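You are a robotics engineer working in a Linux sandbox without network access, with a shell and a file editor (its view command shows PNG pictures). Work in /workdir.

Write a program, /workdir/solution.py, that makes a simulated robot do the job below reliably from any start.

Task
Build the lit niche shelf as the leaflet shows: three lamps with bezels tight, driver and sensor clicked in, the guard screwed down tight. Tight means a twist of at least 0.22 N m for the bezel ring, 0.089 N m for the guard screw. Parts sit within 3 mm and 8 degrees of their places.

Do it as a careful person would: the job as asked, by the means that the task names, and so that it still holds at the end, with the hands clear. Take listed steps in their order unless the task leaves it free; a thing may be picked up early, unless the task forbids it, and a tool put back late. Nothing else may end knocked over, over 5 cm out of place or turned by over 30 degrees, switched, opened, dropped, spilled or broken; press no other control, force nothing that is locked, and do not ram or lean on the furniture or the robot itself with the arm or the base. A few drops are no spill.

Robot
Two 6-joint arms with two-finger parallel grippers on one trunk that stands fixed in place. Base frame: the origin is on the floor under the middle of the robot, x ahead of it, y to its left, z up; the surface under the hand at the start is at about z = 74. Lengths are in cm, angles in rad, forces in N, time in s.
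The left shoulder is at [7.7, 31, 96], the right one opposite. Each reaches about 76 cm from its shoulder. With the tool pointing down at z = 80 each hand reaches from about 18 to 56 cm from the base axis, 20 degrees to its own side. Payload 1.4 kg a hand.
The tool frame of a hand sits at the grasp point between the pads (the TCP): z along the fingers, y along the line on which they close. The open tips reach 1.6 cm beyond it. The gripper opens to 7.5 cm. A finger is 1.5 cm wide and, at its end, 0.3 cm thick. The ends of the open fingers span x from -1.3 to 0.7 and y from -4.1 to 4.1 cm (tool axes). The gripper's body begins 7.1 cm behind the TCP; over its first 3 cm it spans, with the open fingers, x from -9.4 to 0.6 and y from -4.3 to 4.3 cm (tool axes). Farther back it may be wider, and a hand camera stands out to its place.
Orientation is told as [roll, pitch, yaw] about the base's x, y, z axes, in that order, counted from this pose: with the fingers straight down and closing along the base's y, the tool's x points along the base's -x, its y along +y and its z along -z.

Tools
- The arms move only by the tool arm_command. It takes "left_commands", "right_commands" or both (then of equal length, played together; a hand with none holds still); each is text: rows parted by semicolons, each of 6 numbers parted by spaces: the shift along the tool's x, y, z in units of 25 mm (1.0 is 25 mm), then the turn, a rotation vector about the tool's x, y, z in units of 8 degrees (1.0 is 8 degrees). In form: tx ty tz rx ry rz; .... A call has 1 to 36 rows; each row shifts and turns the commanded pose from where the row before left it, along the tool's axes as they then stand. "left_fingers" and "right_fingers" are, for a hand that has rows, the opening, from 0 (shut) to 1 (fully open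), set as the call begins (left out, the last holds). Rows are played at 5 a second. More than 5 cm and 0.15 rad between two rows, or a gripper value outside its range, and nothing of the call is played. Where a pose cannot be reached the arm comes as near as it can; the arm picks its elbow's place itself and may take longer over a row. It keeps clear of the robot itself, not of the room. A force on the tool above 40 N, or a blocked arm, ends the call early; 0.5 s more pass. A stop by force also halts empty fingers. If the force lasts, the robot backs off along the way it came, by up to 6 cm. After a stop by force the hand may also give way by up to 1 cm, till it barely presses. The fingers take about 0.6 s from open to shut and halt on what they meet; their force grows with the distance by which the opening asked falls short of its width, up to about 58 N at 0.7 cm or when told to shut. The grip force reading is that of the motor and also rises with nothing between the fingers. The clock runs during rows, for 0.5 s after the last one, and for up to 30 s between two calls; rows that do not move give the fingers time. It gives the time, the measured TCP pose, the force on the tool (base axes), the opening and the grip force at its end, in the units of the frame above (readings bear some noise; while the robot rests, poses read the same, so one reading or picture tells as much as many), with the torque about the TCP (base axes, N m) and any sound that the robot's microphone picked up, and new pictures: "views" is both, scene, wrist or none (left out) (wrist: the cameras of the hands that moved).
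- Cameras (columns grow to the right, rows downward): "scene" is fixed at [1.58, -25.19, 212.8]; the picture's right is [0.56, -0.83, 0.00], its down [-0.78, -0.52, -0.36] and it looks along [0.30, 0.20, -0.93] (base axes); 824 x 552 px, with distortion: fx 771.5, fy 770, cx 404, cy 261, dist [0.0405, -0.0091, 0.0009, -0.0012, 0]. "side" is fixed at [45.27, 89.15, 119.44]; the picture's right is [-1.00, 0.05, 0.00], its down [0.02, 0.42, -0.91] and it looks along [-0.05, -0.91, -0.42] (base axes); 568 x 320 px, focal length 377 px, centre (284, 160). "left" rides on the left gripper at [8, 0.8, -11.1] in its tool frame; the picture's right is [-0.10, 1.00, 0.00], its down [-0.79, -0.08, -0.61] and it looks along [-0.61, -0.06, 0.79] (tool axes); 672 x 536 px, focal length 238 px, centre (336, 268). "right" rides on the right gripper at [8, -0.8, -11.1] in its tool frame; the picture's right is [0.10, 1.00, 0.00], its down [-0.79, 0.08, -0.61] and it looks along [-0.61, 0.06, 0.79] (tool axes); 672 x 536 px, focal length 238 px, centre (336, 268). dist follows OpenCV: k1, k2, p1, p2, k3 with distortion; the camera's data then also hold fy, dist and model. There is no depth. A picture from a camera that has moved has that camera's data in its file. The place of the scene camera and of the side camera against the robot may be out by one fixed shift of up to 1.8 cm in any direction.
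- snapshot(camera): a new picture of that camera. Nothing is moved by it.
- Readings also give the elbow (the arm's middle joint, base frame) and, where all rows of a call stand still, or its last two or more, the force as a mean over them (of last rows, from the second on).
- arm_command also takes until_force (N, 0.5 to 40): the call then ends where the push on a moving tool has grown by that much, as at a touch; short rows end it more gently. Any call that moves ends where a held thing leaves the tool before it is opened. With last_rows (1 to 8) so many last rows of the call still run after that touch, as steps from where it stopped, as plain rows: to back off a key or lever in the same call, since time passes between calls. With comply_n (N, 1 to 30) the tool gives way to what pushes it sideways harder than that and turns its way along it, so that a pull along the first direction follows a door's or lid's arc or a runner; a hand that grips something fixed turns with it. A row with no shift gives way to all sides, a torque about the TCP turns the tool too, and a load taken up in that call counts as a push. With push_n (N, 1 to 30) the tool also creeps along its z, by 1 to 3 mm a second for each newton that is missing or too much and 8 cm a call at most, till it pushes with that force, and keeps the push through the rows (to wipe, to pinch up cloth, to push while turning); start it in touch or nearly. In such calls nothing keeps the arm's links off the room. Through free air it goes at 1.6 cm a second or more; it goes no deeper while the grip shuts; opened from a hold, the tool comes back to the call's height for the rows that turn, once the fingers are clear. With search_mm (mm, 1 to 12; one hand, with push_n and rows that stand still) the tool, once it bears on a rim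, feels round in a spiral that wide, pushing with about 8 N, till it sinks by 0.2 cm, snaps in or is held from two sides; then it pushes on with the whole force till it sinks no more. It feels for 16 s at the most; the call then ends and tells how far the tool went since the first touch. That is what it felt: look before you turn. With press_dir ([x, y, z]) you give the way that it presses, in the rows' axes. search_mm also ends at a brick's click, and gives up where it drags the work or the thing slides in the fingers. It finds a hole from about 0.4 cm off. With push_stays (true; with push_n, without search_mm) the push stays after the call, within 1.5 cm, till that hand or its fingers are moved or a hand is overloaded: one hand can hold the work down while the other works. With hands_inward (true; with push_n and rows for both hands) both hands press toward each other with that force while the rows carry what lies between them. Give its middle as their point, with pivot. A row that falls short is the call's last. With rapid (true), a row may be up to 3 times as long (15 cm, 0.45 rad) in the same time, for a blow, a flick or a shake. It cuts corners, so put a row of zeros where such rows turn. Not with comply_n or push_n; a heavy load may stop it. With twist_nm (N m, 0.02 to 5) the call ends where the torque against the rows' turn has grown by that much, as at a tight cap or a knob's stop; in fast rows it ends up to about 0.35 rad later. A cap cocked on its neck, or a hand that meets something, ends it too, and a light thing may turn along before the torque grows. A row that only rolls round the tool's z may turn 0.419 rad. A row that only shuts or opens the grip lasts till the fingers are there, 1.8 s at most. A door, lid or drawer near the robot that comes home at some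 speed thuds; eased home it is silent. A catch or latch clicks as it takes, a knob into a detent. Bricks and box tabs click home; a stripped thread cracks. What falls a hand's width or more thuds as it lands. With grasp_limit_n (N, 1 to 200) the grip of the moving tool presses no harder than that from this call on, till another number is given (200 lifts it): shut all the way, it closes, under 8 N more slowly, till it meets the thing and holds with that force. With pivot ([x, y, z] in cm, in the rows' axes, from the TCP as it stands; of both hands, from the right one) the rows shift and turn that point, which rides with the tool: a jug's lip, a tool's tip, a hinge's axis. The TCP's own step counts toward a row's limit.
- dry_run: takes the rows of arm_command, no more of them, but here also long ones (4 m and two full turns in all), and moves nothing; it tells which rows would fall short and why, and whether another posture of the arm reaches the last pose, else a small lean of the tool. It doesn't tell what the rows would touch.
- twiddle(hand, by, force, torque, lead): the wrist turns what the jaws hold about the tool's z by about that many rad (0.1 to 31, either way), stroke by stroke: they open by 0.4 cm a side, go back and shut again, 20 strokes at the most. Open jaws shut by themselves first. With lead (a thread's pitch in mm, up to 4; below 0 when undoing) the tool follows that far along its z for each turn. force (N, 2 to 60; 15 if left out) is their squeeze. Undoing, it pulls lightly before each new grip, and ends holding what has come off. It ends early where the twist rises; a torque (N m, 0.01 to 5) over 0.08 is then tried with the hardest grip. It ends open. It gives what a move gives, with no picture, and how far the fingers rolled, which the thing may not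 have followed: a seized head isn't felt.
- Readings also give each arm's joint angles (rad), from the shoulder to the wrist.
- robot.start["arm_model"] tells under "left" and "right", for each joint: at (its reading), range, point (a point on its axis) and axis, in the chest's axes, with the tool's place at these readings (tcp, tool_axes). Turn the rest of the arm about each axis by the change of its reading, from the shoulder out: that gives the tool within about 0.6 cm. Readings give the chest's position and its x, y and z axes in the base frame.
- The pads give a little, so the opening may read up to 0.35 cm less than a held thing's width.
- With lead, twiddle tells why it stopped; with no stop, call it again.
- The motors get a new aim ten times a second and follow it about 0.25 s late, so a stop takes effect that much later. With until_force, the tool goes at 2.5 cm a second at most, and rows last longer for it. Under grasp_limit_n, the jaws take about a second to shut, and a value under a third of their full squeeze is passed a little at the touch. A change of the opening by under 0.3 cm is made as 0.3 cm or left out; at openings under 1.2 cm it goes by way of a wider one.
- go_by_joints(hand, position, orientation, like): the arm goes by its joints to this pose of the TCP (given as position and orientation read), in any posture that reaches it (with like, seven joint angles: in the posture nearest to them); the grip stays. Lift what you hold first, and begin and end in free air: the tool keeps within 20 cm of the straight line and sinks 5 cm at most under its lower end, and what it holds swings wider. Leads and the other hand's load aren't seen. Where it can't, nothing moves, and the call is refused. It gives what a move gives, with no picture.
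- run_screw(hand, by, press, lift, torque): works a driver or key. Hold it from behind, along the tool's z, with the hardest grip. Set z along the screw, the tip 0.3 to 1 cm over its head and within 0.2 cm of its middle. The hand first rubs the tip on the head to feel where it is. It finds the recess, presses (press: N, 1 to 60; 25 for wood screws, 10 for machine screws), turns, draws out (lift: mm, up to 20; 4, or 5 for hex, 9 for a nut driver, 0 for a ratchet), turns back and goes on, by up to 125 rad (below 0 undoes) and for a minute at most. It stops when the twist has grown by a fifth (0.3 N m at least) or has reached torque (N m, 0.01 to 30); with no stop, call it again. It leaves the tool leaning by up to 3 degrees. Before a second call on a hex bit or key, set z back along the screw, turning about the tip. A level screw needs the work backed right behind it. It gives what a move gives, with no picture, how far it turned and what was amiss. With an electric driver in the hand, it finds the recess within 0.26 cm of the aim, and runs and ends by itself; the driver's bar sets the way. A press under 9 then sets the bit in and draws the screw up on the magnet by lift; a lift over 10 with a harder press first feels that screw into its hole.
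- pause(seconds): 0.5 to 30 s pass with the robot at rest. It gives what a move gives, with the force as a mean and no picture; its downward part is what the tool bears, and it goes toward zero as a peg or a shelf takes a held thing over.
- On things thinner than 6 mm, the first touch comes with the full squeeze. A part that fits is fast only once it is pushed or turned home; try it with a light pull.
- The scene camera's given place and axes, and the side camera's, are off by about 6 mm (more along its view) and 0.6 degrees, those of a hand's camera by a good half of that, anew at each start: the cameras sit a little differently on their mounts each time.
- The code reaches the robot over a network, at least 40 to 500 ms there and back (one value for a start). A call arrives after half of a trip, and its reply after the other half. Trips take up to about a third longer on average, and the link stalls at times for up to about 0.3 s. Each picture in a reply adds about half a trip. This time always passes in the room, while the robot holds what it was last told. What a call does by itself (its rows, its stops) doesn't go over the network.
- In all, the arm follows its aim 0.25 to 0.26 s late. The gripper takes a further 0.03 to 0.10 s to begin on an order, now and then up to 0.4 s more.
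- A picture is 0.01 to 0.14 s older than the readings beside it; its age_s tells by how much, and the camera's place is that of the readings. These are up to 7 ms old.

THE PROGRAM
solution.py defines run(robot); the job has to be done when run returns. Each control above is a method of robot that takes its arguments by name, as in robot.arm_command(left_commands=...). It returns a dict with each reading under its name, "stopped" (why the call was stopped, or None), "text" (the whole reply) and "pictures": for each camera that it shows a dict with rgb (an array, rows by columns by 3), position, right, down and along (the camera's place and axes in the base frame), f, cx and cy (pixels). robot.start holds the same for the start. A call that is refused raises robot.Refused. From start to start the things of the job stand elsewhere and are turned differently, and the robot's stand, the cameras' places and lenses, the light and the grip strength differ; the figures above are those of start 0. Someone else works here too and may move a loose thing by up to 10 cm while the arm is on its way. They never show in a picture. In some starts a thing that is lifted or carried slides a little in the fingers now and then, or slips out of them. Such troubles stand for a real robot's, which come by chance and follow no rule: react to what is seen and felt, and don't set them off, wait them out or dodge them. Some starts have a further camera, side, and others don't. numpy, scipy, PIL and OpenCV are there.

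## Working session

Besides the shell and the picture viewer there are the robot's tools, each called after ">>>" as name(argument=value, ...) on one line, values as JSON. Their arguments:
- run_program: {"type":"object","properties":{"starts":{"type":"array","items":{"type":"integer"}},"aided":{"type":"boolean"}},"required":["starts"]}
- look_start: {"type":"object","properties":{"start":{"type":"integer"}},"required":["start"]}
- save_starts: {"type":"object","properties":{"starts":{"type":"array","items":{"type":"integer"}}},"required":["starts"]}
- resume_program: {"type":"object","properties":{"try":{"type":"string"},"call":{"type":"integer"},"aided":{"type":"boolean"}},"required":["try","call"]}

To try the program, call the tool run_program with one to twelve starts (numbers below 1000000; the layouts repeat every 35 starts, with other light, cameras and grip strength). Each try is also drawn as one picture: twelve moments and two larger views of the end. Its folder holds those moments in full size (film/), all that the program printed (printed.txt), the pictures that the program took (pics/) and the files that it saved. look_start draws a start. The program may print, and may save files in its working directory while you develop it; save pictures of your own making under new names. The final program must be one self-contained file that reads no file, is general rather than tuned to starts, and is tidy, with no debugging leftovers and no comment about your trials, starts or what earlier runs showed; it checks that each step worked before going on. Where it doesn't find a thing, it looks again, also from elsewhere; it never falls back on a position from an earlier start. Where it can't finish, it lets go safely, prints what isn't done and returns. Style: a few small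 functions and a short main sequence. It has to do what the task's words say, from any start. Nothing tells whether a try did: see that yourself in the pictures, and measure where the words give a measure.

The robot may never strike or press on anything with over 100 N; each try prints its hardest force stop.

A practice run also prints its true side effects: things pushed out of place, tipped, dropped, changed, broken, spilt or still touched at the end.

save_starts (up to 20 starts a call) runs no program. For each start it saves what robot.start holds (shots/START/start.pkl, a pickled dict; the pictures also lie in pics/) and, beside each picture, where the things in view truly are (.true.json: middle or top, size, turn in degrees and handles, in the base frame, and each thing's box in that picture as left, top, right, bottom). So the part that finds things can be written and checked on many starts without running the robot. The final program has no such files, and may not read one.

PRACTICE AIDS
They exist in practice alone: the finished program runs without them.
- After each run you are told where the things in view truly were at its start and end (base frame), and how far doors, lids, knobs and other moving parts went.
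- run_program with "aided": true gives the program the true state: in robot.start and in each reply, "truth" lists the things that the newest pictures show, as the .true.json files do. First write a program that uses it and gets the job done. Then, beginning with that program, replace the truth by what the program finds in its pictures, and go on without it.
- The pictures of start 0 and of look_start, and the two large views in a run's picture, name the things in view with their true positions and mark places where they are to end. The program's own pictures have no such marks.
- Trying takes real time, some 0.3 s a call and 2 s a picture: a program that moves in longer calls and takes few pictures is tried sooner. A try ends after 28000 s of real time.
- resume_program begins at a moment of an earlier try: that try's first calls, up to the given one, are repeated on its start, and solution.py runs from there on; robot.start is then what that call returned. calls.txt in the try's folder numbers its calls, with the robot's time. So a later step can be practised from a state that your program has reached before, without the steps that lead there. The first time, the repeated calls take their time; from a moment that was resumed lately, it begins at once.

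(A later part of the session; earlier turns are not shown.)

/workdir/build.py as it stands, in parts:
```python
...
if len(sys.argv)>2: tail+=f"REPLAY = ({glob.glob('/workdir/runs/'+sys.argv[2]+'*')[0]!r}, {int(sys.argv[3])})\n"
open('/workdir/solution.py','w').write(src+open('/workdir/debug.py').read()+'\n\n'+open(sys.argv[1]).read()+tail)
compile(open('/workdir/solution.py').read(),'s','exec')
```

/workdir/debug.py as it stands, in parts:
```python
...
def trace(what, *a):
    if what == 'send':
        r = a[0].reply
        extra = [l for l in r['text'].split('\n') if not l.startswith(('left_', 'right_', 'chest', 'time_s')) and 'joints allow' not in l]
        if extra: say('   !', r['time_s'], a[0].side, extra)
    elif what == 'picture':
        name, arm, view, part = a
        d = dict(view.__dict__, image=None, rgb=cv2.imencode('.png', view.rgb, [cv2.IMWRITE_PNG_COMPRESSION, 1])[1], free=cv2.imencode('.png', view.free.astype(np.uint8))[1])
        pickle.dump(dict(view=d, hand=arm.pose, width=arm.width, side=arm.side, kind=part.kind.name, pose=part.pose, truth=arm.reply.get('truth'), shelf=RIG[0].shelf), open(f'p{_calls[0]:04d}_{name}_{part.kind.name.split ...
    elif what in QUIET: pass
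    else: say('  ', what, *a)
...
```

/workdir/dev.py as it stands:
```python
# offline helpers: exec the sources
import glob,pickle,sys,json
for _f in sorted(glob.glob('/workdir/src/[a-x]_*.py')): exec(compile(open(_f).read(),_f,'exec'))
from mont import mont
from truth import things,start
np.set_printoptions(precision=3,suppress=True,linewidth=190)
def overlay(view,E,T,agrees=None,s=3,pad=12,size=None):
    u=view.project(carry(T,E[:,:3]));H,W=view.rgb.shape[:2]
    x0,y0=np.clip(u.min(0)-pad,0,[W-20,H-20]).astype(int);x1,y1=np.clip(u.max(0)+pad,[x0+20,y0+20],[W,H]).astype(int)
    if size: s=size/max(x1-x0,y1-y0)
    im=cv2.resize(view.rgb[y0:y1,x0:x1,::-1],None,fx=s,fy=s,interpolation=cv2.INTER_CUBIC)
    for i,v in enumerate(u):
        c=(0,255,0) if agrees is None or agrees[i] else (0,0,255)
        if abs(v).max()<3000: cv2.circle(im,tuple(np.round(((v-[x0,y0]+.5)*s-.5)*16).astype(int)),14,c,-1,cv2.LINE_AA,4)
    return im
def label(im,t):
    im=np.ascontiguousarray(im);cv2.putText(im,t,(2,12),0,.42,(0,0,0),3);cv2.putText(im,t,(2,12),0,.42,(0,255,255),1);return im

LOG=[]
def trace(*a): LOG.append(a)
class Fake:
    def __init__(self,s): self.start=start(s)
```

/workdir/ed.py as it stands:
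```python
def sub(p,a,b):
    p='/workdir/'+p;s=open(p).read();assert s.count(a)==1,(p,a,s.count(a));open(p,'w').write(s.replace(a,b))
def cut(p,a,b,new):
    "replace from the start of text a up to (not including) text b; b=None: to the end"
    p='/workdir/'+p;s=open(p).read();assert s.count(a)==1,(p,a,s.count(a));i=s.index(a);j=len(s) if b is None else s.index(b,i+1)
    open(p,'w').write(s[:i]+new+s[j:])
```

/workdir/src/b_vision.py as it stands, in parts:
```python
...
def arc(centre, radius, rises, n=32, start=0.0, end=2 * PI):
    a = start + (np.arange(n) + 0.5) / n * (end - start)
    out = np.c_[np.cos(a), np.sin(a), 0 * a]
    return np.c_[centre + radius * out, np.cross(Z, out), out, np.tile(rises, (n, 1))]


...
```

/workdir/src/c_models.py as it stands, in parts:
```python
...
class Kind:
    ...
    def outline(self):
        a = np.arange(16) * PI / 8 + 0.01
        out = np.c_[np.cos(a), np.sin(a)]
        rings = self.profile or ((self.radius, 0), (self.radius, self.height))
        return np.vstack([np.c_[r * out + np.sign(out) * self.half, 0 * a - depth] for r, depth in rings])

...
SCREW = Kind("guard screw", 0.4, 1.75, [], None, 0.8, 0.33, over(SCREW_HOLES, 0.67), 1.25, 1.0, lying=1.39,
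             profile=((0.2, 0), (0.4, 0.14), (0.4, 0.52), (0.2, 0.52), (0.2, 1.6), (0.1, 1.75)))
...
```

```bash
cd /workdir && python3 - <<'E'
from ed import sub
sub('debug.py',"""if not l.startswith(('left_', 'right_', 'chest', 'time_s')) and 'joints allow' not in l]""","""if not l.startswith(('left_', 'right_', 'chest', 'time_s', 'stops so far')) and 'joints allow' not in l]""")
E
sed -i 's/heard: snap\\|torque grew}/heard: snap\\|torque grew\\|stops so far}/' s.sh; sed -i 's/learn\\|shelf 1.2}/learn\\|shelf 1.2\\|stops so far}/' o.sh; cat s.sh o.sh; ./s.sh 039; cat pv.py t52.py
```

```text
#!/bin/bash
# s.sh runprefix [exclude regex] [width]: summary of stages and troubles
for d in $(ls -d /workdir/runs/$1* | sort -t t -k3 -n); do echo -n "-${d##*start}- "; grep -h '##\|TROUBLE\|Error\|  !' $d/out.txt | grep -v "${2:-heard: snap\|torque grew\|stops so far}" | sed 's/  */ /g; s/the commanded pose is now the measured one//; s/stopped in row [0-9]* ([a-z]* hand)://; s/hand out of reach, approached as far as the arm can/REACH/' | cut -c1-${3:-130} | awk '/ OK /{printf "%s:%s ", $3, $5; n=1; next} {if(n)print ""; n=0; print} END{if(n)print ""}' | sed 's/## //g'; done
#!/bin/bash
# o.sh run_start from to [exclude regex]: print out.txt of runs/<run>_start<n>, e.g. o.sh 036_1 48 200
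d=/workdir/runs/${1%_*}_start${1#*_}; awk -v n=${2:-0} -v m=${3:-99999} '(($1+0>=n)&&($1+0<=m))||(m==99999 && !($1~/^[0-9]+$/))' $d/out.txt | grep -v "${4:-learn\|shelf 1.2\|stops so far}" | sed 's/  */ /g; s/\[ /[/g; s/ \]/]/g' | cut -c1-${5:-170}
-1- shelf:89 driver0:62 fasten:41 guard0:62 
 150 TROUBLE the guard screw is not where it was
 182 TROUBLE the guard screw is not where it was
 214 TROUBLE the guard screw is not where it was
 221 screw0 FAILED the guard screw is not where it was
 248 TROUBLE the guard screw is not where it was
 286 TROUBLE the guard screw is not where it was
 318 TROUBLE the guard screw is not where it was
 325 screw1 FAILED the guard screw is not where it was
-2- shelf:88 driver0:63 fasten:29 guard0:66 screw0:149 
 185 TROUBLE the fingers did not get the guard screw
 202 TROUBLE the fingers did not get the guard screw
 208 fasten FAILED the fingers did not get the guard screw
 247 TROUBLE the fingers met something beside the guard screw
 248 ! 624.0 right ["right REACH: row 1 (row 1: the arm can't take that pose from this posture; short by 0.0 cm and 0.052 rad)"]
 248 TROUBLE in recovery the right arm was stopped: out of reach
 264 TROUBLE the fingers met something beside the guard screw
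 284 TROUBLE the fingers did not get the guard screw
 290 screw1 FAILED the fingers did not get the guard screw
-3- shelf:196 driver0:67 fasten:31 guard0:72 screw0:179 
 223 TROUBLE the fingers did not get the guard screw
 237 TROUBLE the fingers did not get the guard screw
 243 fasten FAILED the fingers did not get the guard screw
 305 TROUBLE the guard screw is not where it was
 321 TROUBLE the guard screw is not where it was
 357 TROUBLE the fingers did not get the guard screw
 363 screw1 FAILED the fingers did not get the guard screw
-4- shelf:91 
 76 TROUBLE the right arm was stopped:  the arm was blocked; 
driver0:171 fasten:38 guard0:66 
 175 TROUBLE the guard screw is not where it was
 199 TROUBLE the right arm was stopped:  the arm was blocked; 
 232 TROUBLE the guard screw is not where it was
 238 screw0 FAILED the guard screw is not where it was
 268 TROUBLE the guard screw is not where it was
 296 TROUBLE the right arm was stopped:  the arm was blocked; 
 328 TROUBLE the guard screw is not where it was
 334 screw1 FAILED the guard screw is not where it was
-5- shelf:85 driver0:71 fasten:23 guard0:72 
 171 TROUBLE the guard screw is not where it was
 275 TROUBLE the guard screw does not go in
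 345 TROUBLE the guard screw does not go in
 356 screw0 FAILED the guard screw does not go in
screw1:61 
 388 ! 1046.9 right [' the held thing left the tool; ']
 388 TROUBLE the right arm was stopped:  the held thing left the tool; 
 401 TROUBLE the fingers did not get the guard screw
 408 fasten FAILED the fingers did not get the guard screw
-7-  24 TROUBLE the fingers met something beside the shelf
shelf:124 
 74 ! 206.3 right [' the held thing left the tool; ']
 74 TROUBLE the right arm was stopped:  the held thing left the tool; 
driver0:120 fasten:33 guard0:68 
 163 TROUBLE the fingers met something beside the guard screw
 179 TROUBLE the fingers met something beside the guard screw
 196 TROUBLE the fingers met something beside the guard screw
 202 screw0 FAILED the fingers met something beside the guard screw
 213 TROUBLE the fingers met something beside the guard screw
 230 TROUBLE the fingers met something beside the guard screw
 246 TROUBLE the fingers met something beside the guard screw
 252 screw1 FAILED the fingers met something beside the guard screw
-8- shelf:96 driver0:64 fasten:37 guard0:72 
 147 TROUBLE the guard screw is not where it was
 187 TROUBLE the fingers did not get the guard screw
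 207 TROUBLE the fingers did not get the guard screw
 214 screw0 FAILED the fingers did not get the guard screw
 226 TROUBLE the fingers did not get the guard screw
 245 TROUBLE the fingers met something beside the guard screw
 265 TROUBLE the fingers did not get the guard screw
 271 screw1 FAILED the fingers did not get the guard screw
-9- shelf:101 driver0:73 fasten:37 guard0:74 screw0:87 
 156 TROUBLE the fingers did not get the guard screw
 169 TROUBLE the fingers did not get the guard screw
 175 fasten FAILED the fingers did not get the guard screw
 206 TROUBLE the fingers did not get the guard screw
 223 TROUBLE the fingers did not get the guard screw
 241 TROUBLE the fingers did not get the guard screw
 247 screw1 FAILED the fingers did not get the guard screw
-13- shelf:89 driver0:78 fasten:37 guard0:67 
 139 TROUBLE the fingers did not get the guard screw
 155 TROUBLE the fingers met something beside the guard screw
 173 TROUBLE the fingers did not get the guard screw
 179 screw0 FAILED the fingers did not get the guard screw
 192 TROUBLE the fingers did not get the guard screw
 209 TROUBLE the fingers did not get the guard screw
 226 TROUBLE the fingers did not get the guard screw
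 232 screw1 FAILED the fingers did not get the guard screw
-16- shelf:85 driver0:62 fasten:36 guard0:73 screw0:74 
 206 TROUBLE the left arm was stopped:  the force on the tool passed its limit at 40 N (the readings are from after the stop); 
 212 TROUBLE in recovery the shelf is not in sight
 213 TROUBLE in recovery the shelf is not in sight
 214 TROUBLE in recovery the shelf is not in sight
 229 TROUBLE the fingers did not get the guard screw
 235 TROUBLE in recovery the shelf is not in sight
 236 TROUBLE in recovery the shelf is not in sight
 237 TROUBLE in recovery the shelf is not in sight
 237 fasten FAILED the fingers did not get the guard screw
 279 TROUBLE the guard screw is not where it was
 285 TROUBLE in recovery the shelf is not in sight
 286 TROUBLE in recovery the shelf is not in sight
 287 TROUBLE in recovery the shelf is not in sight
 297 TROUBLE the guard screw is not where it was
 303 TROUBLE in recovery the shelf is not in sight
 304 TROUBLE in recovery the shelf is not in sight
 305 TROUBLE in recovery the shelf is not in sight
 334 TROUBLE the fingers did not get the guard screw
 340 TROUBLE in recovery the shelf is not in sight
 341 TROUBLE in recovery the shelf is not in sight
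 342 TROUBLE in recovery the shelf is not in sight
 342 screw1 FAILED the fingers did not get the guard screw
-20-  45 TROUBLE the fingers met something beside the shelf
 60 ! 167.6 right [' the held thing left the tool; ']
 60 TROUBLE the right arm was stopped:  the held thing left the tool; 
 66 shelf FAILED the right arm was stopped:  the held thing left the tool; 
-28- shelf:92 driver0:70 fasten:34 guard0:58 screw0:67 
 157 TROUBLE the fingers did not get the guard screw
 170 TROUBLE the fingers did not get the guard screw
 176 fasten FAILED the fingers did not get the guard screw
 193 ! 501.8 right [' the held thing left the tool; ']
 193 TROUBLE the right arm was stopped:  the held thing left the tool; 
 211 TROUBLE the fingers did not get the guard screw
 228 TROUBLE the fingers did not get the guard screw
 234 screw1 FAILED the fingers did not get the guard screw
# pv.py runprefix pattern[,pattern] cols size [half-window px] : crops round the part of the kept pictures
from data import *
import os
KINDS['shelf']=SHELF
def load(f):
    d=pickle.load(open(f,'rb'));v=dict(d['view']);v['rgb']=cv2.imdecode(v['rgb'],1);v['free']=cv2.imdecode(v['free'],0).astype(np.float32)
    d['view']=unview(v);d['kind']=KINDS[d['kind']];d['name']=f.split('/')[1].split('start')[1]+':'+os.path.basename(f)[1:-4].lstrip('0');return d
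def files(run,pats): return sorted(f for p in pats.split(',') for f in glob.glob(f'runs/{run}/p*{p}*.pkl'))
def crop(d,size,half,T=None,dots=True):
    v=d['view'];T=d['pose'] if T is None else T;u=v.project(carry(T,-d['kind'].height/3*Z)).astype(int);u=np.clip(u,0,[671,535])
    c=np.pad(v.rgb,((half,half),(half,half),(0,0)))[u[1]:u[1]+2*half,u[0]:u[0]+2*half,::-1];k=size/2/half
    im=cv2.resize(c,None,fx=k,fy=k,interpolation=cv2.INTER_CUBIC);px=lambda P:((v.project(carry(T,P))-u+half+.5)*k*16-8).astype(np.int32)
    if dots and d['kind'] is SCREW:
        for r,z in ((.4,.15),(.2,1.31)): cv2.polylines(im,[px(arc(-z*Z,r,Z,16)[:,:3])],True,(0,255,0),1,cv2.LINE_AA,4)
    elif dots:
        for p in px(d['kind'].edges(carry(inv(T),v.eye))[:,:3]): cv2.circle(im,tuple(map(int,p)),12,(0,255,0),-1,cv2.LINE_AA,4)
    return label(im,d['name'])
def true_of(d,kind=None,near=None):
    kind=kind or d['kind'];near=d['pose'][:3,3] if near is None else near
    ts=[t for t in d['truth'] or [] if t['name'].endswith(kind.name)]
    return min(ts,key=lambda t:norm(np.array(t['centre'])-near)) if ts else None
if __name__=='__main__':
    a=sys.argv;mont([crop(load(f),int(a[4]),int(a[5]) if len(a)>5 else 70,dots=len(a)<7) for f in files(a[1],a[2])],int(a[3]),'v/a.png')
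from pv import *
import time
ims=[]
for f in files(sys.argv[1],'examine_screw'):
    d=load(f);T=d['pose'];v=d['view'];t=time.time()
    m=carry(T,-.65*Z);foot=np.r_[m[:2],T[2,3]-(1.31 if T[2,2]>.7 else .45)]
    r=spot_screw(v,foot,2.4);s=np.array([x[0] for x in r]);k=s.argmax();d['pose']=r[k][1]
    d['name']=d['name'].split('_')[0]+' %.2f k%d fl%.2f st%.2f'%(s[k],k,s[1+(k-1+18)%36],s[0])
    im=crop(d,190,30,dots=False);u=v.project(carry(d['pose'],-SCREW.height/3*Z)).astype(int)
    for pts in np.split(carry(d['pose'],SCREW.outline()),2):
        cv2.polylines(im,[cv2.convexHull(((v.project(pts)-u+30.5)*190/60*16-8).astype(np.int32))],True,(0,255,0),1,cv2.LINE_AA,4)
    ims.append(im)
print(time.time()-t);mont(ims,8,'v/a.png')
```

```bash
cd /workdir && ./o.sh 039_9 118 176; ls runs/039_start9 | head -80 | tr '\n' ' '
```

```text
 122 examine guard screw left [41.4 41.8 74.5] 0.29 [-2. -0.7 0.7] tilt 80.0
 128 settle guard screw [np.float64(0.2), np.float64(6.2), np.float64(6.2), np.float64(8.0)] [68.5 -20.5 74.5]
 128 settle guard screw [np.float64(1.4), np.float64(19.1), np.float64(186.2), np.float64(8.0)] [68.3 -20.3 74.6]
 128 examine guard screw right [68.3 -20.2 73.6] 0.58 [0.8 0. 0.8] tilt 80.0
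 128 plan guard screw [68.3 -20.3 74.6] tilt 80.0 right direct 7.8 best 7.8 take 3.0 hand tilt 50.0 None
 130 track guard screw 0.57 [-0. 0. -0.2] tilt 80.0
 130 settle guard screw [np.float64(3.0), np.float64(33.2), np.float64(234.1), np.float64(10.7)] [68.2 -20.3 74.5]
 131 rehearse [2.3 -1.3 5.5 0.1 -0.4 -0.2]
 132 rehearse [-0.4 -0. -1. -0.1 -0.2 0.1]
 133 track guard screw 0.46 [-0. 0. 0.1] tilt 80.0
 133 settle guard screw [np.float64(2.5), np.float64(46.3), np.float64(416.5), np.float64(10.0)] [68.3 -20.3 74.5]
 134 lowered [0.6 0.2 2.2 -0. -0.1 0.3]
 136 shut 0.78 46.6
 139 load 0.43 [-3.6 0. 0.]
 140 rehearse [-0.1 0.5 -0.4 -0. 0. -0.1]
 141 load 0.44 [-3.9 0. 0.]
 142 off seat [0.2 0.5 -3.1] [0.1 -0.4 -0.1]
 143 load 0.45 [-3.9 0. 0.]
 143 off seat [1.8 -2.4 -5.] [0. -0.3 -0.]
 147 track guard screw 0.26 [0.4 -0.3 0.1] tilt 0.0
 147 check guard screw [4.1 -3. 0.] 0.6767594628250606 [-0. -0. 0.]
 147 ## screw0 OK 87
 147 ===== fasten at 420
 153 rehearse [-0.2 -0.2 2.1 -0.4 -0.3 -0.3]
 156 stroke 0.0 0.28 60.1 [1.2 1. 0.3] [0.03, 0.01, 0.02]
 156 TROUBLE the fingers did not get the guard screw
 162 scene shelf 0.7877697841726619
 166 rehearse [-0.2 -0.4 3.1 -0.5 -0.2 -0.3]
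 167 rehearse [0.7 -0.2 -1.1 -0.1 0. -0.2]
 169 stroke 0.0 0.0 0.1 [-0.2 0.1 0.2] [0.07, 0.0, -0.01]
 169 TROUBLE the fingers did not get the guard screw
 175 scene shelf 0.7733812949640287
 175 ## fasten FAILED the fingers did not get the guard screw
 175 ===== screw1 at 498
calls.txt film film.png out.txt p0022_high_shelf.pkl p0054_examine_driver.pkl p0056_high_driver.pkl p0058_hover_driver.pkl p0065_sight_driver.pkl p0068_sight_driver.pkl p0070_sight_driver.pkl p0074_check_driver.pkl p0089_check_driver.pkl p0094_examine_guard.pkl p0096_high_guard.pkl p0099_hover_guard.pkl p0105_sight_guard.pkl p0108_sight_guard.pkl p0111_sight_guard.pkl p0115_check_guard.pkl p0120_examine_screw.pkl p0122_examine_screw.pkl p0126_examine_screw.pkl p0128_examine_screw.pkl p0130_high_screw.pkl p0133_hover_screw.pkl p0139_sight_screw.pkl p0141_sight_screw.pkl p0143_sight_screw.pkl p0147_check_screw.pkl p0178_examine_screw.pkl p0180_examine_screw.pkl p0182_examine_screw.pkl p0184_examine_screw.pkl p0186_examine_screw.pkl p0190_examine_screw.pkl p0192_examine_screw.pkl p0196_examine_screw.pkl p0198_examine_screw.pkl p0200_examine_screw.pkl p0202_high_screw.pkl p0204_hover_screw.pkl p0215_examine_screw.pkl p0217_examine_screw.pkl p0219_high_screw.pkl p0221_hover_screw.pkl p0232_examine_screw.pkl p0234_examine_screw.pkl p0236_high_screw.pkl p0239_hover_screw.pkl pics printed.txt solution.py tape.pkl 
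```

```bash
cd /workdir && python3 - <<'E'
from ed import sub
sub('pv.py',"""        for r,z in ((.4,.15),(.2,1.31)): cv2.polylines(im,[px(arc(-z*Z,r,Z,16)[:,:3])],True,(0,255,0),1,cv2.LINE_AA,4)""","""        for pts in np.split(SCREW.outline(),2): cv2.polylines(im,[cv2.convexHull(px(pts))],True,(0,255,0),1,cv2.LINE_AA,4)""")
E
cat data.py | head -40; rm -f v/a.png; python3 pv.py '039_start9' 'p013*screw,014*screw,0130,0133,0139' 4 330 45 >/dev/null; ls v
```

```text
from dev import *
KINDS={k.name:k for k in PARTS}
def tape0(d):
    f=open(d+'/tape.pkl','rb');out=[]
    try:
        while 1: out.append(pickle.load(f))
    except EOFError: return out
def pic(p): return dict(p,rgb=cv2.imdecode(p['rgb'],1))
def read_pose(r,side):
    M=move(*r[side+'_position']);M[:3,:3]=Rotation.from_euler('xyz',r[side+'_orientation']).as_matrix();return M@DOWN
def true_pose(t):
    k=KINDS.get(t['name']);T=move(*t['centre'][:2],t['foot_top_z'][1])@turn(np.radians(t['yaw'])*Z)
    return T@move(y=-.65) if k is HOUSING else T
def unview(d):
    v=View.__new__(View);v.__dict__=dict(d)
    v.image=cv2.GaussianBlur(v.rgb.astype(np.float32),(0,0),.6);return v
class Played:
    """offline robot that serves a tape"""
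    Refused=KeyError
    def __init__(self,run):
        self.tape=tape0(glob.glob('runs/'+run)[0]);self.n=0;self.start=self.serve('start')
    def serve(self,name):
        was,a,r=self.tape[self.n];assert was==name,(was,name,self.n);self.n+=1
        return dict(r,pictures={c:pic(p) for c,p in r.get('pictures',{}).items()})
    def __getattr__(self,name): return lambda **a:self.serve(name)
a.png
b.png
c.png
m.png
```

```bash
cd /workdir && rm -f v/a.png; python3 pv.py '039_start9' '0128,0130,0133,0139,0141,0143,0147' 4 330 45 nodots; cp v/a.png v/b.png;  python3 pv.py '039_start9' '0128,0130,0133,0139,0141,0143,0147' 4 330 45; python3 -c "
import cv2,numpy as np
cv2.imwrite('v/a.png',np.vstack([cv2.imread('v/b.png'),cv2.imread('v/a.png')]))"
```

```text
(no output)
```

View /workdir/v/a.png

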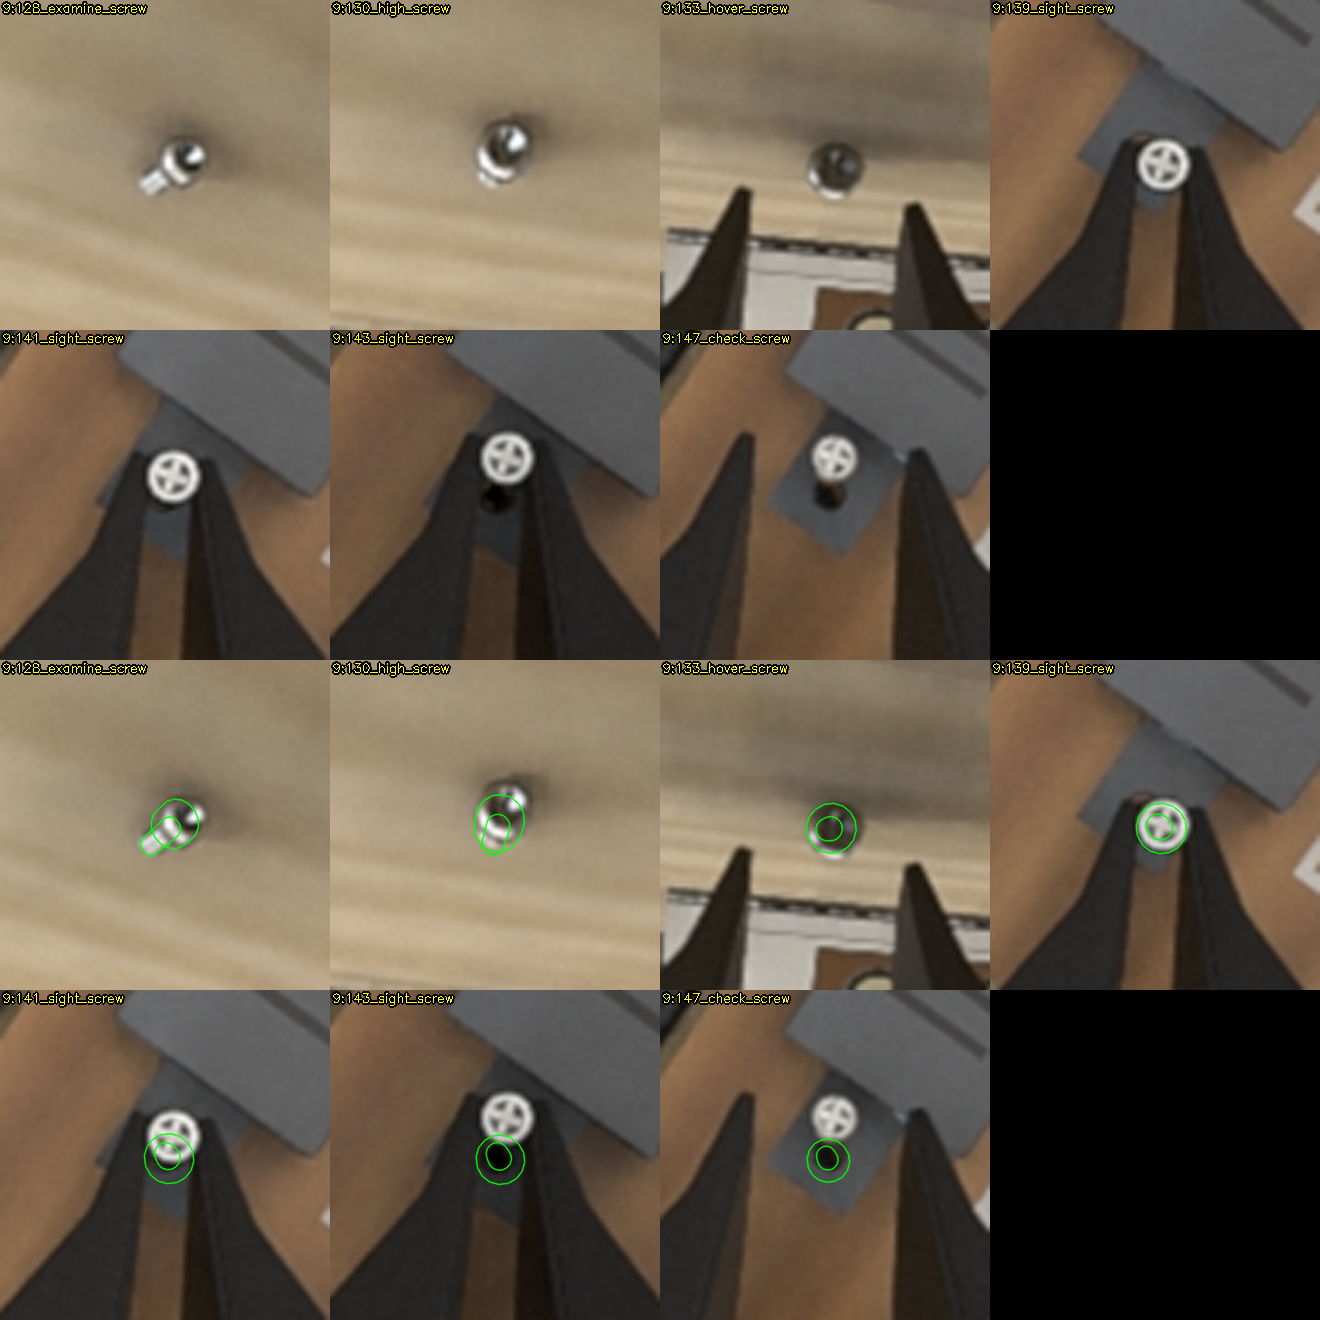

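```bash
cd /workdir && grep -h "examine guard screw" runs/039_start{1,4,8,3}/out.txt | sed 's/  */ /g' | cut -c1-100 | head -60; ls runs/039_start*/p*high_screw* | wc -l
```

```text
 118 examine guard screw left [38.9 26.6 74.5] 0.28 [ 1.6 -0.2 0.7] tilt 80.0
 122 examine guard screw left [84.9 0.6 73.6] 0.23 [-1.6 -0. 0.8] tilt 80.0
 126 examine guard screw left [30.6 26.9 74.5] 0.25 [-1.2 -1.3 0.6] tilt 80.0
 130 examine guard screw right [ 22.5 -22.5 74.5] 0.25 [-0.4 0.2 0.7] tilt 80.0
 136 examine guard screw left [77.8 0.4 73.6] 0.51 [ 4.6 -2.8 -1.3] tilt 80.0
 142 examine guard screw right [ 25.5 -28.5 74.5] 0.56 [-0.3 0.4 0.7] tilt 80.0
 160 examine guard screw left [38.9 26.6 74.5] 0.22 [ 1.6 -0.6 0.8] tilt 80.0
 164 examine guard screw left [85.2 0.4 73.6] 0.2 [-1.7 0.6 0.8] tilt 80.0
 168 examine guard screw left [30.6 26.9 74.5] 0.27 [-1.8 -1.8 0.6] tilt 80.0
 174 examine guard screw right [ 25.5 -28.5 74.5] 0.55 [-0.3 0.4 0.7] tilt 80.0
 192 examine guard screw left [38.9 26.6 74.5] 0.22 [ 1.6 -0.2 0.7] tilt 80.0
 196 examine guard screw left [30.6 26.9 74.5] 0.27 [-1.8 -1.8 0.6] tilt 80.0
 200 examine guard screw left [85.2 0.4 73.6] 0.27 [-4. 0.8 0.2] tilt 80.0
 206 examine guard screw right [ 25.5 -28.5 74.5] 0.53 [-0.3 0.4 0.7] tilt 80.0
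 224 examine guard screw left [38.9 26.6 74.5] 0.24 [ 1.6 -0.2 0.7] tilt 80.0
 228 examine guard screw left [30.6 26.9 74.5] 0.34 [-2. -2. 0.7] tilt 80.0
 232 examine guard screw left [84.9 0.6 73.6] 0.26 [0.8 4.1 0.1] tilt 80.0
 236 examine guard screw right [ 22.5 -22.5 74.5] 0.24 [-0.3 0.2 0.7] tilt 80.0
 240 examine guard screw right [ 25.5 -28.5 74.5] 0.49 [-0.3 0.4 0.7] tilt 80.0
 258 examine guard screw left [38.9 26.6 74.5] 0.27 [ 1.6 -0.3 0.7] tilt 80.0
 262 examine guard screw left [30.6 26.9 74.5] 0.28 [-1.4 -1.6 0.6] tilt 80.0
 266 examine guard screw left [84.9 0.6 73.6] 0.27 [-3.8 0.6 0.5] tilt 80.0
 272 examine guard screw right [ 34.6 -33.8 74.5] 0.39 [0.2 0.7 0.8] tilt 80.0
 274 examine guard screw right [ 22.5 -22.5 74.5] 0.25 [-0.3 0.2 0.8] tilt 80.0
 278 examine guard screw right [ 25.5 -28.5 74.5] 0.54 [-0.3 0.4 0.7] tilt 80.0
 296 examine guard screw left [38.9 26.6 74.5] 0.25 [ 1.6 -0.2 0.7] tilt 80.0
 300 examine guard screw left [30.6 26.9 74.5] 0.33 [-2. -2. 0.7] tilt 80.0
 304 examine guard screw left [85.2 0.4 73.6] 0.2 [-1.7 0.6 0.7] tilt 80.0
 310 examine guard screw right [ 25.5 -28.5 74.5] 0.55 [-0.3 0.4 0.7] tilt 80.0
 152 examine guard screw left [41.7 34.8 74.5] 0.27 [-2.2 -1.9 0.7] tilt 80.0
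 156 examine guard screw left [76.9 33.6 73.6] 0.3 [-0.3 -0.8 0.8] tilt 80.0
 158 examine guard screw left [42.2 53.5 74.5] 0.28 [-0.2 -1.2 0.7] tilt 80.0
 162 examine guard screw left [42. 43.9 74.5] 0.26 [-2.2 -1.7 0.7] tilt 80.0
 166 examine guard screw right [ 61.1 -33.7 74.5] 0.09 [ 0.1 -2.3 0.6] tilt 80.0
 170 examine guard screw right [ 65.2 -18.6 73.6] 0.49 [-3.3 -1.6 1.7] tilt 80.0
 186 examine guard screw left [41.7 34.8 74.5] 0.33 [-3. -2.2 2.6] tilt 80.0
 190 examine guard screw left [76.9 33.6 73.6] 0.31 [-0.4 -0.8 0.8] tilt 80.0
 194 examine guard screw left [42. 43.9 74.5] 0.26 [-2.2 -1.4 0.9] tilt 80.0
 196 examine guard screw left [42.2 53.5 74.5] 0.27 [-0.6 -1.4 0.7] tilt 80.0
 210 examine guard screw left [41.7 34.8 74.5] 0.33 [-2.9 -2.1 2.6] tilt 80.0
 214 examine guard screw left [76.9 33.6 73.6] 0.34 [ 2.9 -2.2 -1. ] tilt 80.0
 216 examine guard screw left [42.2 53.5 74.5] 0.24 [-2.3 0.8 0.4] tilt 80.0
 220 examine guard screw left [42. 43.9 74.5] 0.32 [-2.6 -1.9 1.8] tilt 80.0
 226 examine guard screw right [ 61.1 -33.7 74.5] 0.28 [1.1 1.7 0.7] tilt 80.0
 230 examine guard screw right [ 65.2 -18.6 73.6] 0.48 [-3.2 -1.7 1.7] tilt 80.0
 243 examine guard screw left [41.7 34.8 74.5] 0.28 [-2.8 -2.3 1.7] tilt 80.0
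 247 examine guard screw left [76.9 33.6 73.6] 0.3 [-0.4 -0.8 0.8] tilt 80.0
 249 examine guard screw left [42.2 53.5 74.5] 0.28 [-0.2 -1.2 0.7] tilt 80.0
 253 examine guard screw left [42. 43.9 74.5] 0.23 [-2.1 -1.4 0.6] tilt 80.0
 259 examine guard screw right [ 61.1 -33.7 74.5] 0.23 [-0.7 -0.4 1.1] tilt 80.0
 263 examine guard screw right [ 65.2 -18.6 73.6] 0.49 [-3.1 -1.7 2.7] tilt 80.0
 279 examine guard screw left [41.7 34.8 74.5] 0.33 [-2.7 -2.2 1.5] tilt 80.0
 283 examine guard screw left [76.9 33.6 73.6] 0.3 [-0.6 -0.8 0.8] tilt 80.0
 285 examine guard screw left [42.2 53.5 74.5] 0.28 [-0.5 -1.3 0.7] tilt 80.0
 289 examine guard screw left [42. 43.9 74.5] 0.27 [-2.1 -1.3 0.6] tilt 80.0
 293 examine guard screw right [ 65.2 -18.6 73.6] 0.11 [ 1.9 -0.1 1.3] tilt 80.0
 295 examine guard screw right [ 61.1 -33.7 74.5] 0.07 [ 1.4 -1.8 0.7] tilt 80.0
 306 examine guard screw left [41.7 34.8 74.5] 0.25 [-2.1 -1.8 0.7] tilt 80.0
 310 examine guard screw left [76.9 33.6 73.6] 0.33 [-0.3 -0.8 0.8] tilt 80.0
 312 examine guard screw left [42.2 53.5 74.5] 0.27 [-0.4 -1.3 0.7] tilt 80.0
57
```

```bash
cd /workdir && rm -f v/a.png; python3 pv.py '039_start*' 'high_screw' 10 150 40
```

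```text
(no output)
```

View /workdir/v/a.png

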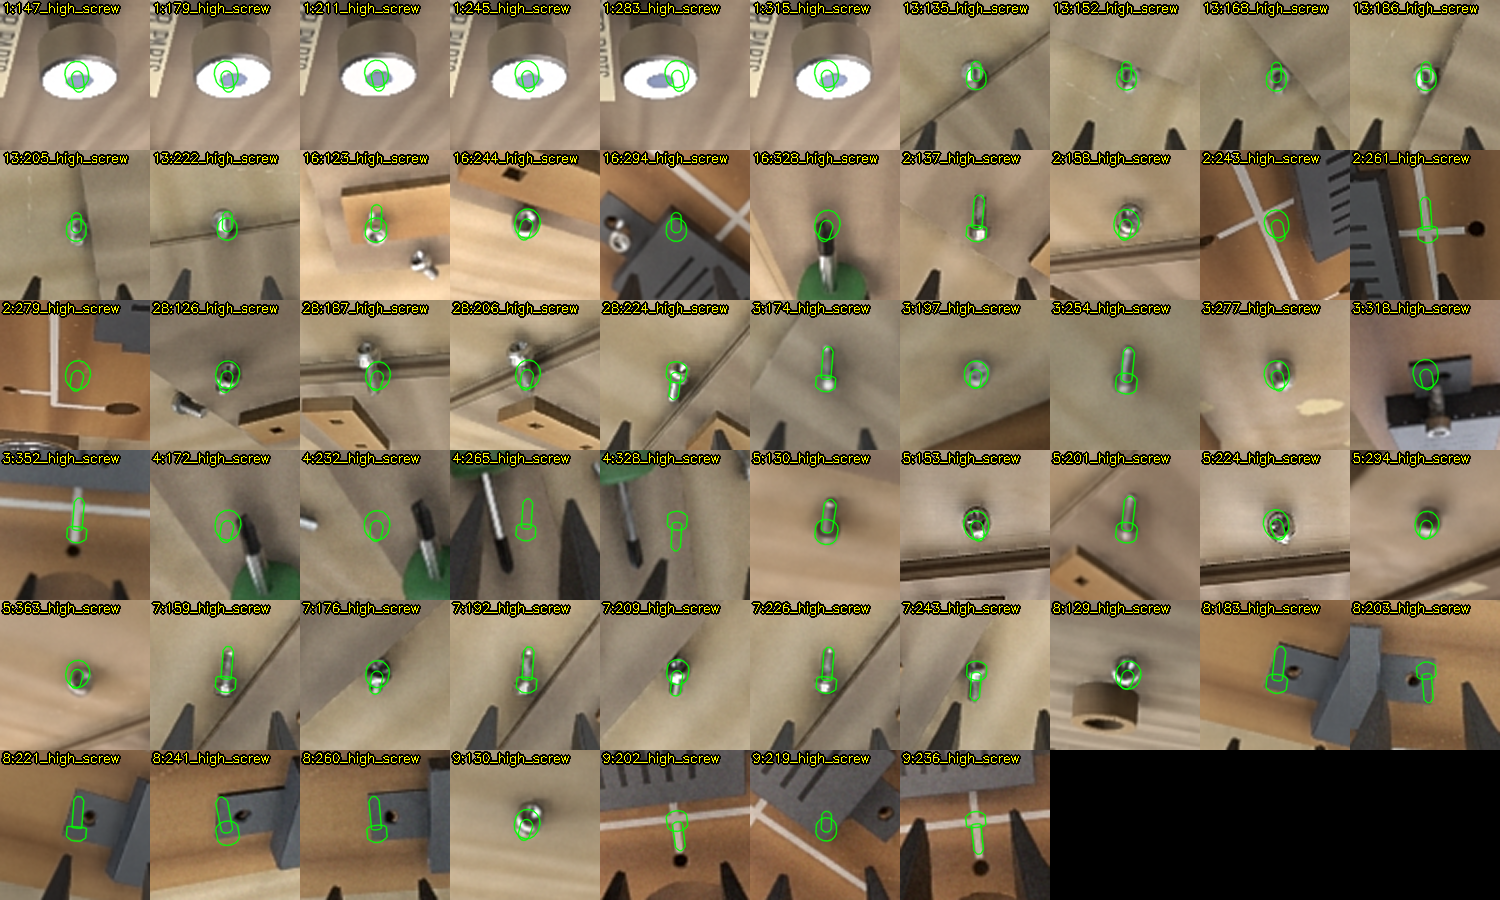

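```bash
cd /workdir && rm -f v/a.png; python3 pv.py '039_start[1235]*' 'sight_screw,check_screw' 9 165 45 nodots; ls runs/039_start[1235]*/p*{sight,check}_screw* | wc -l
```

```text
60
```

View /workdir/v/a.png

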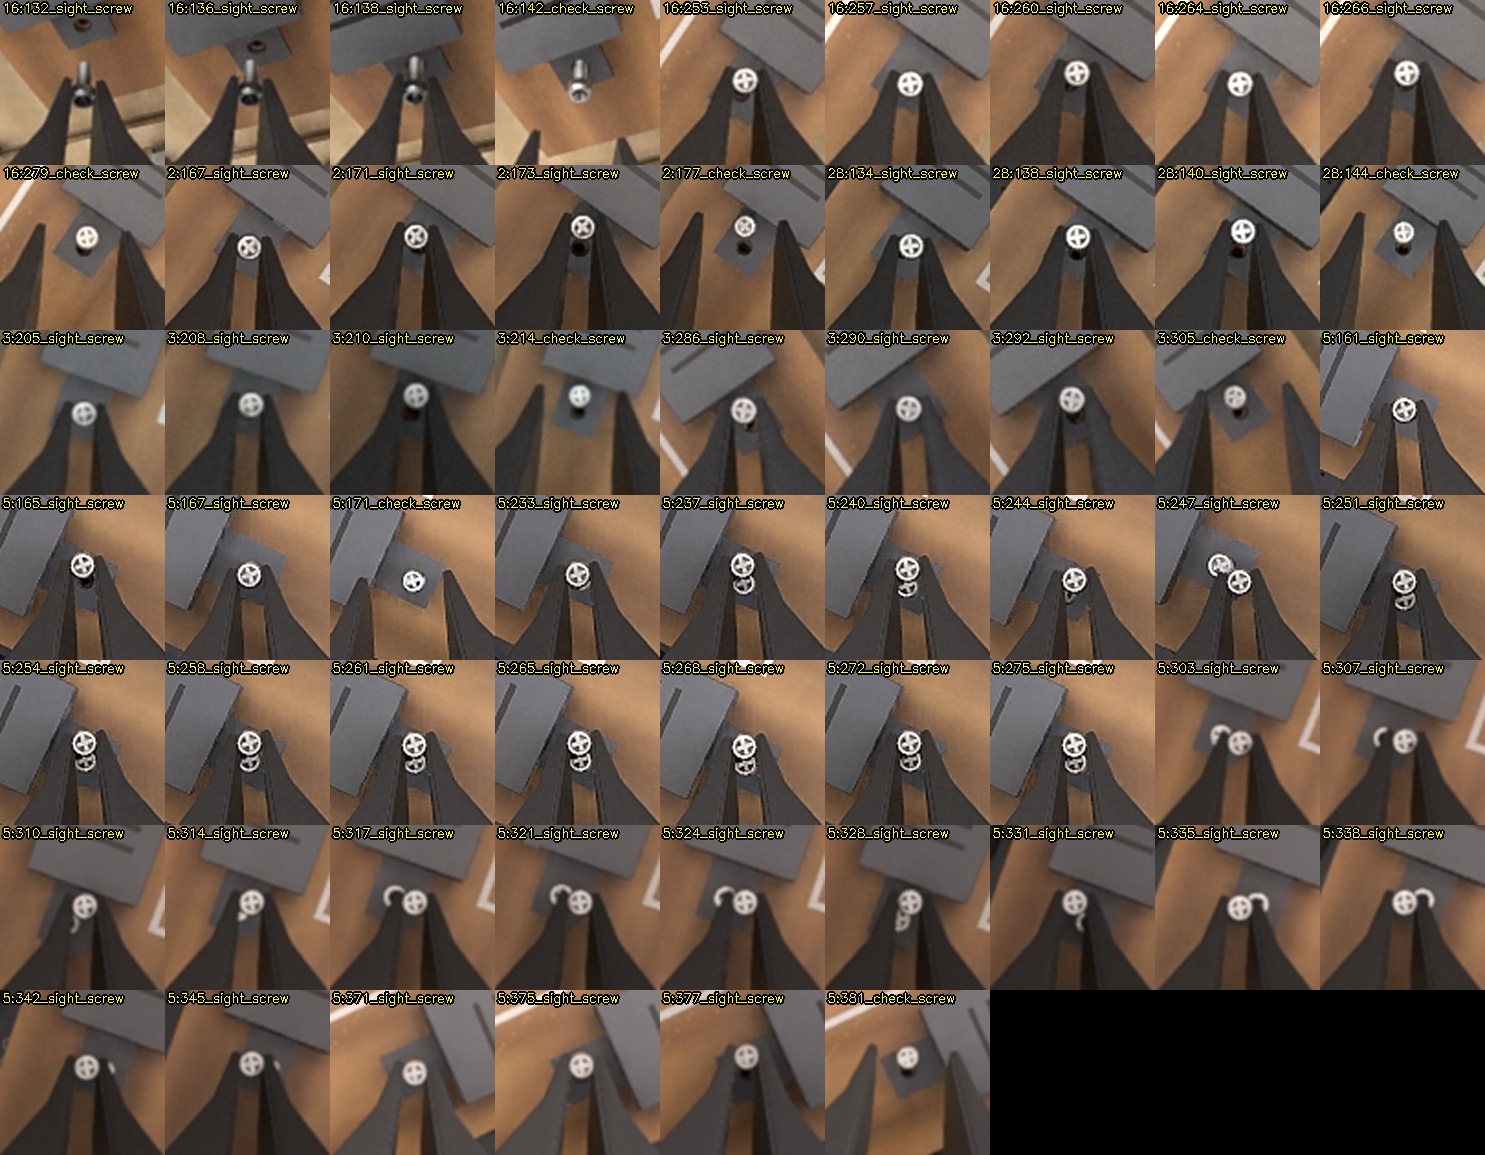

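```bash
cd /workdir; grep -l "held thing left" runs/*/out.txt; ./o.sh 039_7 15 30; ./o.sh 039_7 62 95;  ./o.sh 039_20 15 66
```

```text
runs/016_start16/out.txt
runs/017_start16/out.txt
runs/018_start16/out.txt
runs/019_start16/out.txt
runs/036_start0/out.txt
runs/036_start1/out.txt
runs/036_start4/out.txt
runs/036_start8/out.txt
runs/036_start9/out.txt
runs/038_start4/out.txt
runs/039_start20/out.txt
runs/039_start28/out.txt
runs/039_start5/out.txt
runs/039_start7/out.txt
 17 ===== shelf at 42
 17 goal [33.6 9. 76.8] 1.5707963267948966 from [44.7 12.7 76.8] 0.16034480818905267
 20 plan shelf [44.7 12.7 76.8] tilt 0.0 right direct 5.7 best 5.7 take 1.3 hand tilt 30.0 None
 23 rehearse [-0.7 -0.1 0.8 0.2 -0. 0.2]
 24 lowered [0.6 0.4 4.2 0.3 -0.1 0.2]
 24 TROUBLE the fingers met something beside the shelf
 30 scene shelf 0.6829268292682927
 30 goal [33.6 9. 76.8] 1.5707963267948966 from [44.7 12.7 76.8] 0.1577136557779586
 64 examine plug-in driver right [43.7 -16.5 76.5] 0.91 [0.3 0.6 0.1] tilt 0.0
 64 plan plug-in driver [44. -15.9 78.2] tilt 0.0 right direct 0.5 best 0.5 take 0.3 hand tilt 0.0 None
 66 track plug-in driver 0.98 [-0. 0. -0.] tilt 0.0
 67 rehearse [0.7 1. 2. 0.1 -0.5 0.2]
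 68 rehearse [0.3 0.2 1.2 0.1 -0.2 0.1]
 69 track plug-in driver 0.73 [-0. 0.2 0.] tilt 0.0
 70 lowered [-0.8 -1. 0.9 -0.1 0.1 -0.2]
 72 shut 3.55 30.7
 74 ! 206.3 right ['stopped in row 4 (right hand): the held thing left the tool; the commanded pose is now the measured one']
 74 TROUBLE the right arm was stopped: stopped in row 4 (right hand): the held thing left the tool; the commanded pose is now the measured one
 80 scene shelf 0.6585365853658537
 83 examine plug-in driver right [42.8 -15.3 76.5] 0.55 [-0.5 -2.1 0.1] tilt 0.0
 85 examine plug-in driver right [42.2 -19.2 76.5] 0.91 [0.2 0.6 0.1] tilt 0.0
 85 plan plug-in driver [42.4 -18.6 78.2] tilt 0.0 right direct 0.3 best 0.3 take 0.1 hand tilt 0.0 None
 87 track plug-in driver 0.93 [0. -0.1 -0.1] tilt 0.0
 88 rehearse [1.4 -1.1 1.4 0.1 -0.2 0.1]
 89 rehearse [-1.1 0.3 0.6 -0.1 -0. -0.2]
 90 track plug-in driver 0.87 [0. 0.1 -0.] tilt 0.0
 91 lowered [1.3 0.3 0.1 -0.1 0.1 0.1]
 93 shut 3.55 30.8
 17 ===== shelf at 44
 17 goal [33.3 9.6 76.8] 1.5707963267948966 from [48.3 9.2 76.8] 0.0017426592510738248
 22 examine bezel ring right [35.9 -5.6 75.1] 0.99 [0.1 0.2 0.] tilt 0.0
 22 plan bezel ring [36.1 -5.4 76.3] tilt 0.0 right direct inf best 4.0 take 0.0 hand tilt 0.0 (array([34.5, -46.5, 76.3]), np.float64(0.0))
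 24 track bezel ring 0.98 [-0.1 0. -0.] tilt 0.0
 25 rehearse [0.7 0.6 0.8 0.2 -0. 0.1]
 26 rehearse [0.5 0.7 0.9 0.2 0.2 0.1]
 27 track bezel ring 0.89 [0. -0. 0.1] tilt 0.0
 28 lowered [-0.3 -0. 1.3 0.1 -0.3 0.]
 30 shut 5.62 28.4
 40 plan shelf [48.3 9.2 76.8] tilt 0.0 right direct 6.6 best 6.6 take 2.2 hand tilt 30.0 None
 43 rehearse [-0.8 -0.5 -1.9 0.1 0.3 0.2]
 44 rehearse [1.1 0.2 0.8 -0. 0. -0.2]
 45 lowered [1.4 1.6 4.4 0.5 -0.1 0.]
 45 TROUBLE the fingers met something beside the shelf
 51 scene shelf 0.8780487804878049
 51 goal [33.3 9.6 76.8] 1.5707963267948966 from [48.4 9.2 76.8] 0.00044222081664635243
 52 plan shelf [48.4 9.2 76.8] tilt 0.0 right direct 12.7 best 12.7 take 8.3 hand tilt 30.0 None
 55 rehearse [1.6 0.6 1.6 0.1 0. -0.2]
 56 rehearse [0.3 -0.3 1.7 0.3 -0.1 0.4]
 57 lowered [-0.9 -0.3 1.4 0.1 -0.1 0.1]
 59 shut 4.67 39.8
 60 ! 167.6 right ['stopped in row 8 (right hand): the held thing left the tool; the commanded pose is now the measured one']
 60 TROUBLE the right arm was stopped: stopped in row 8 (right hand): the held thing left the tool; the commanded pose is now the measured one
 66 scene shelf 0.8634146341463415
 66 ## shelf FAILED the right arm was stopped: stopped in row 8 (right hand): the held thing left the tool; the commanded pose is now the measured one
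```

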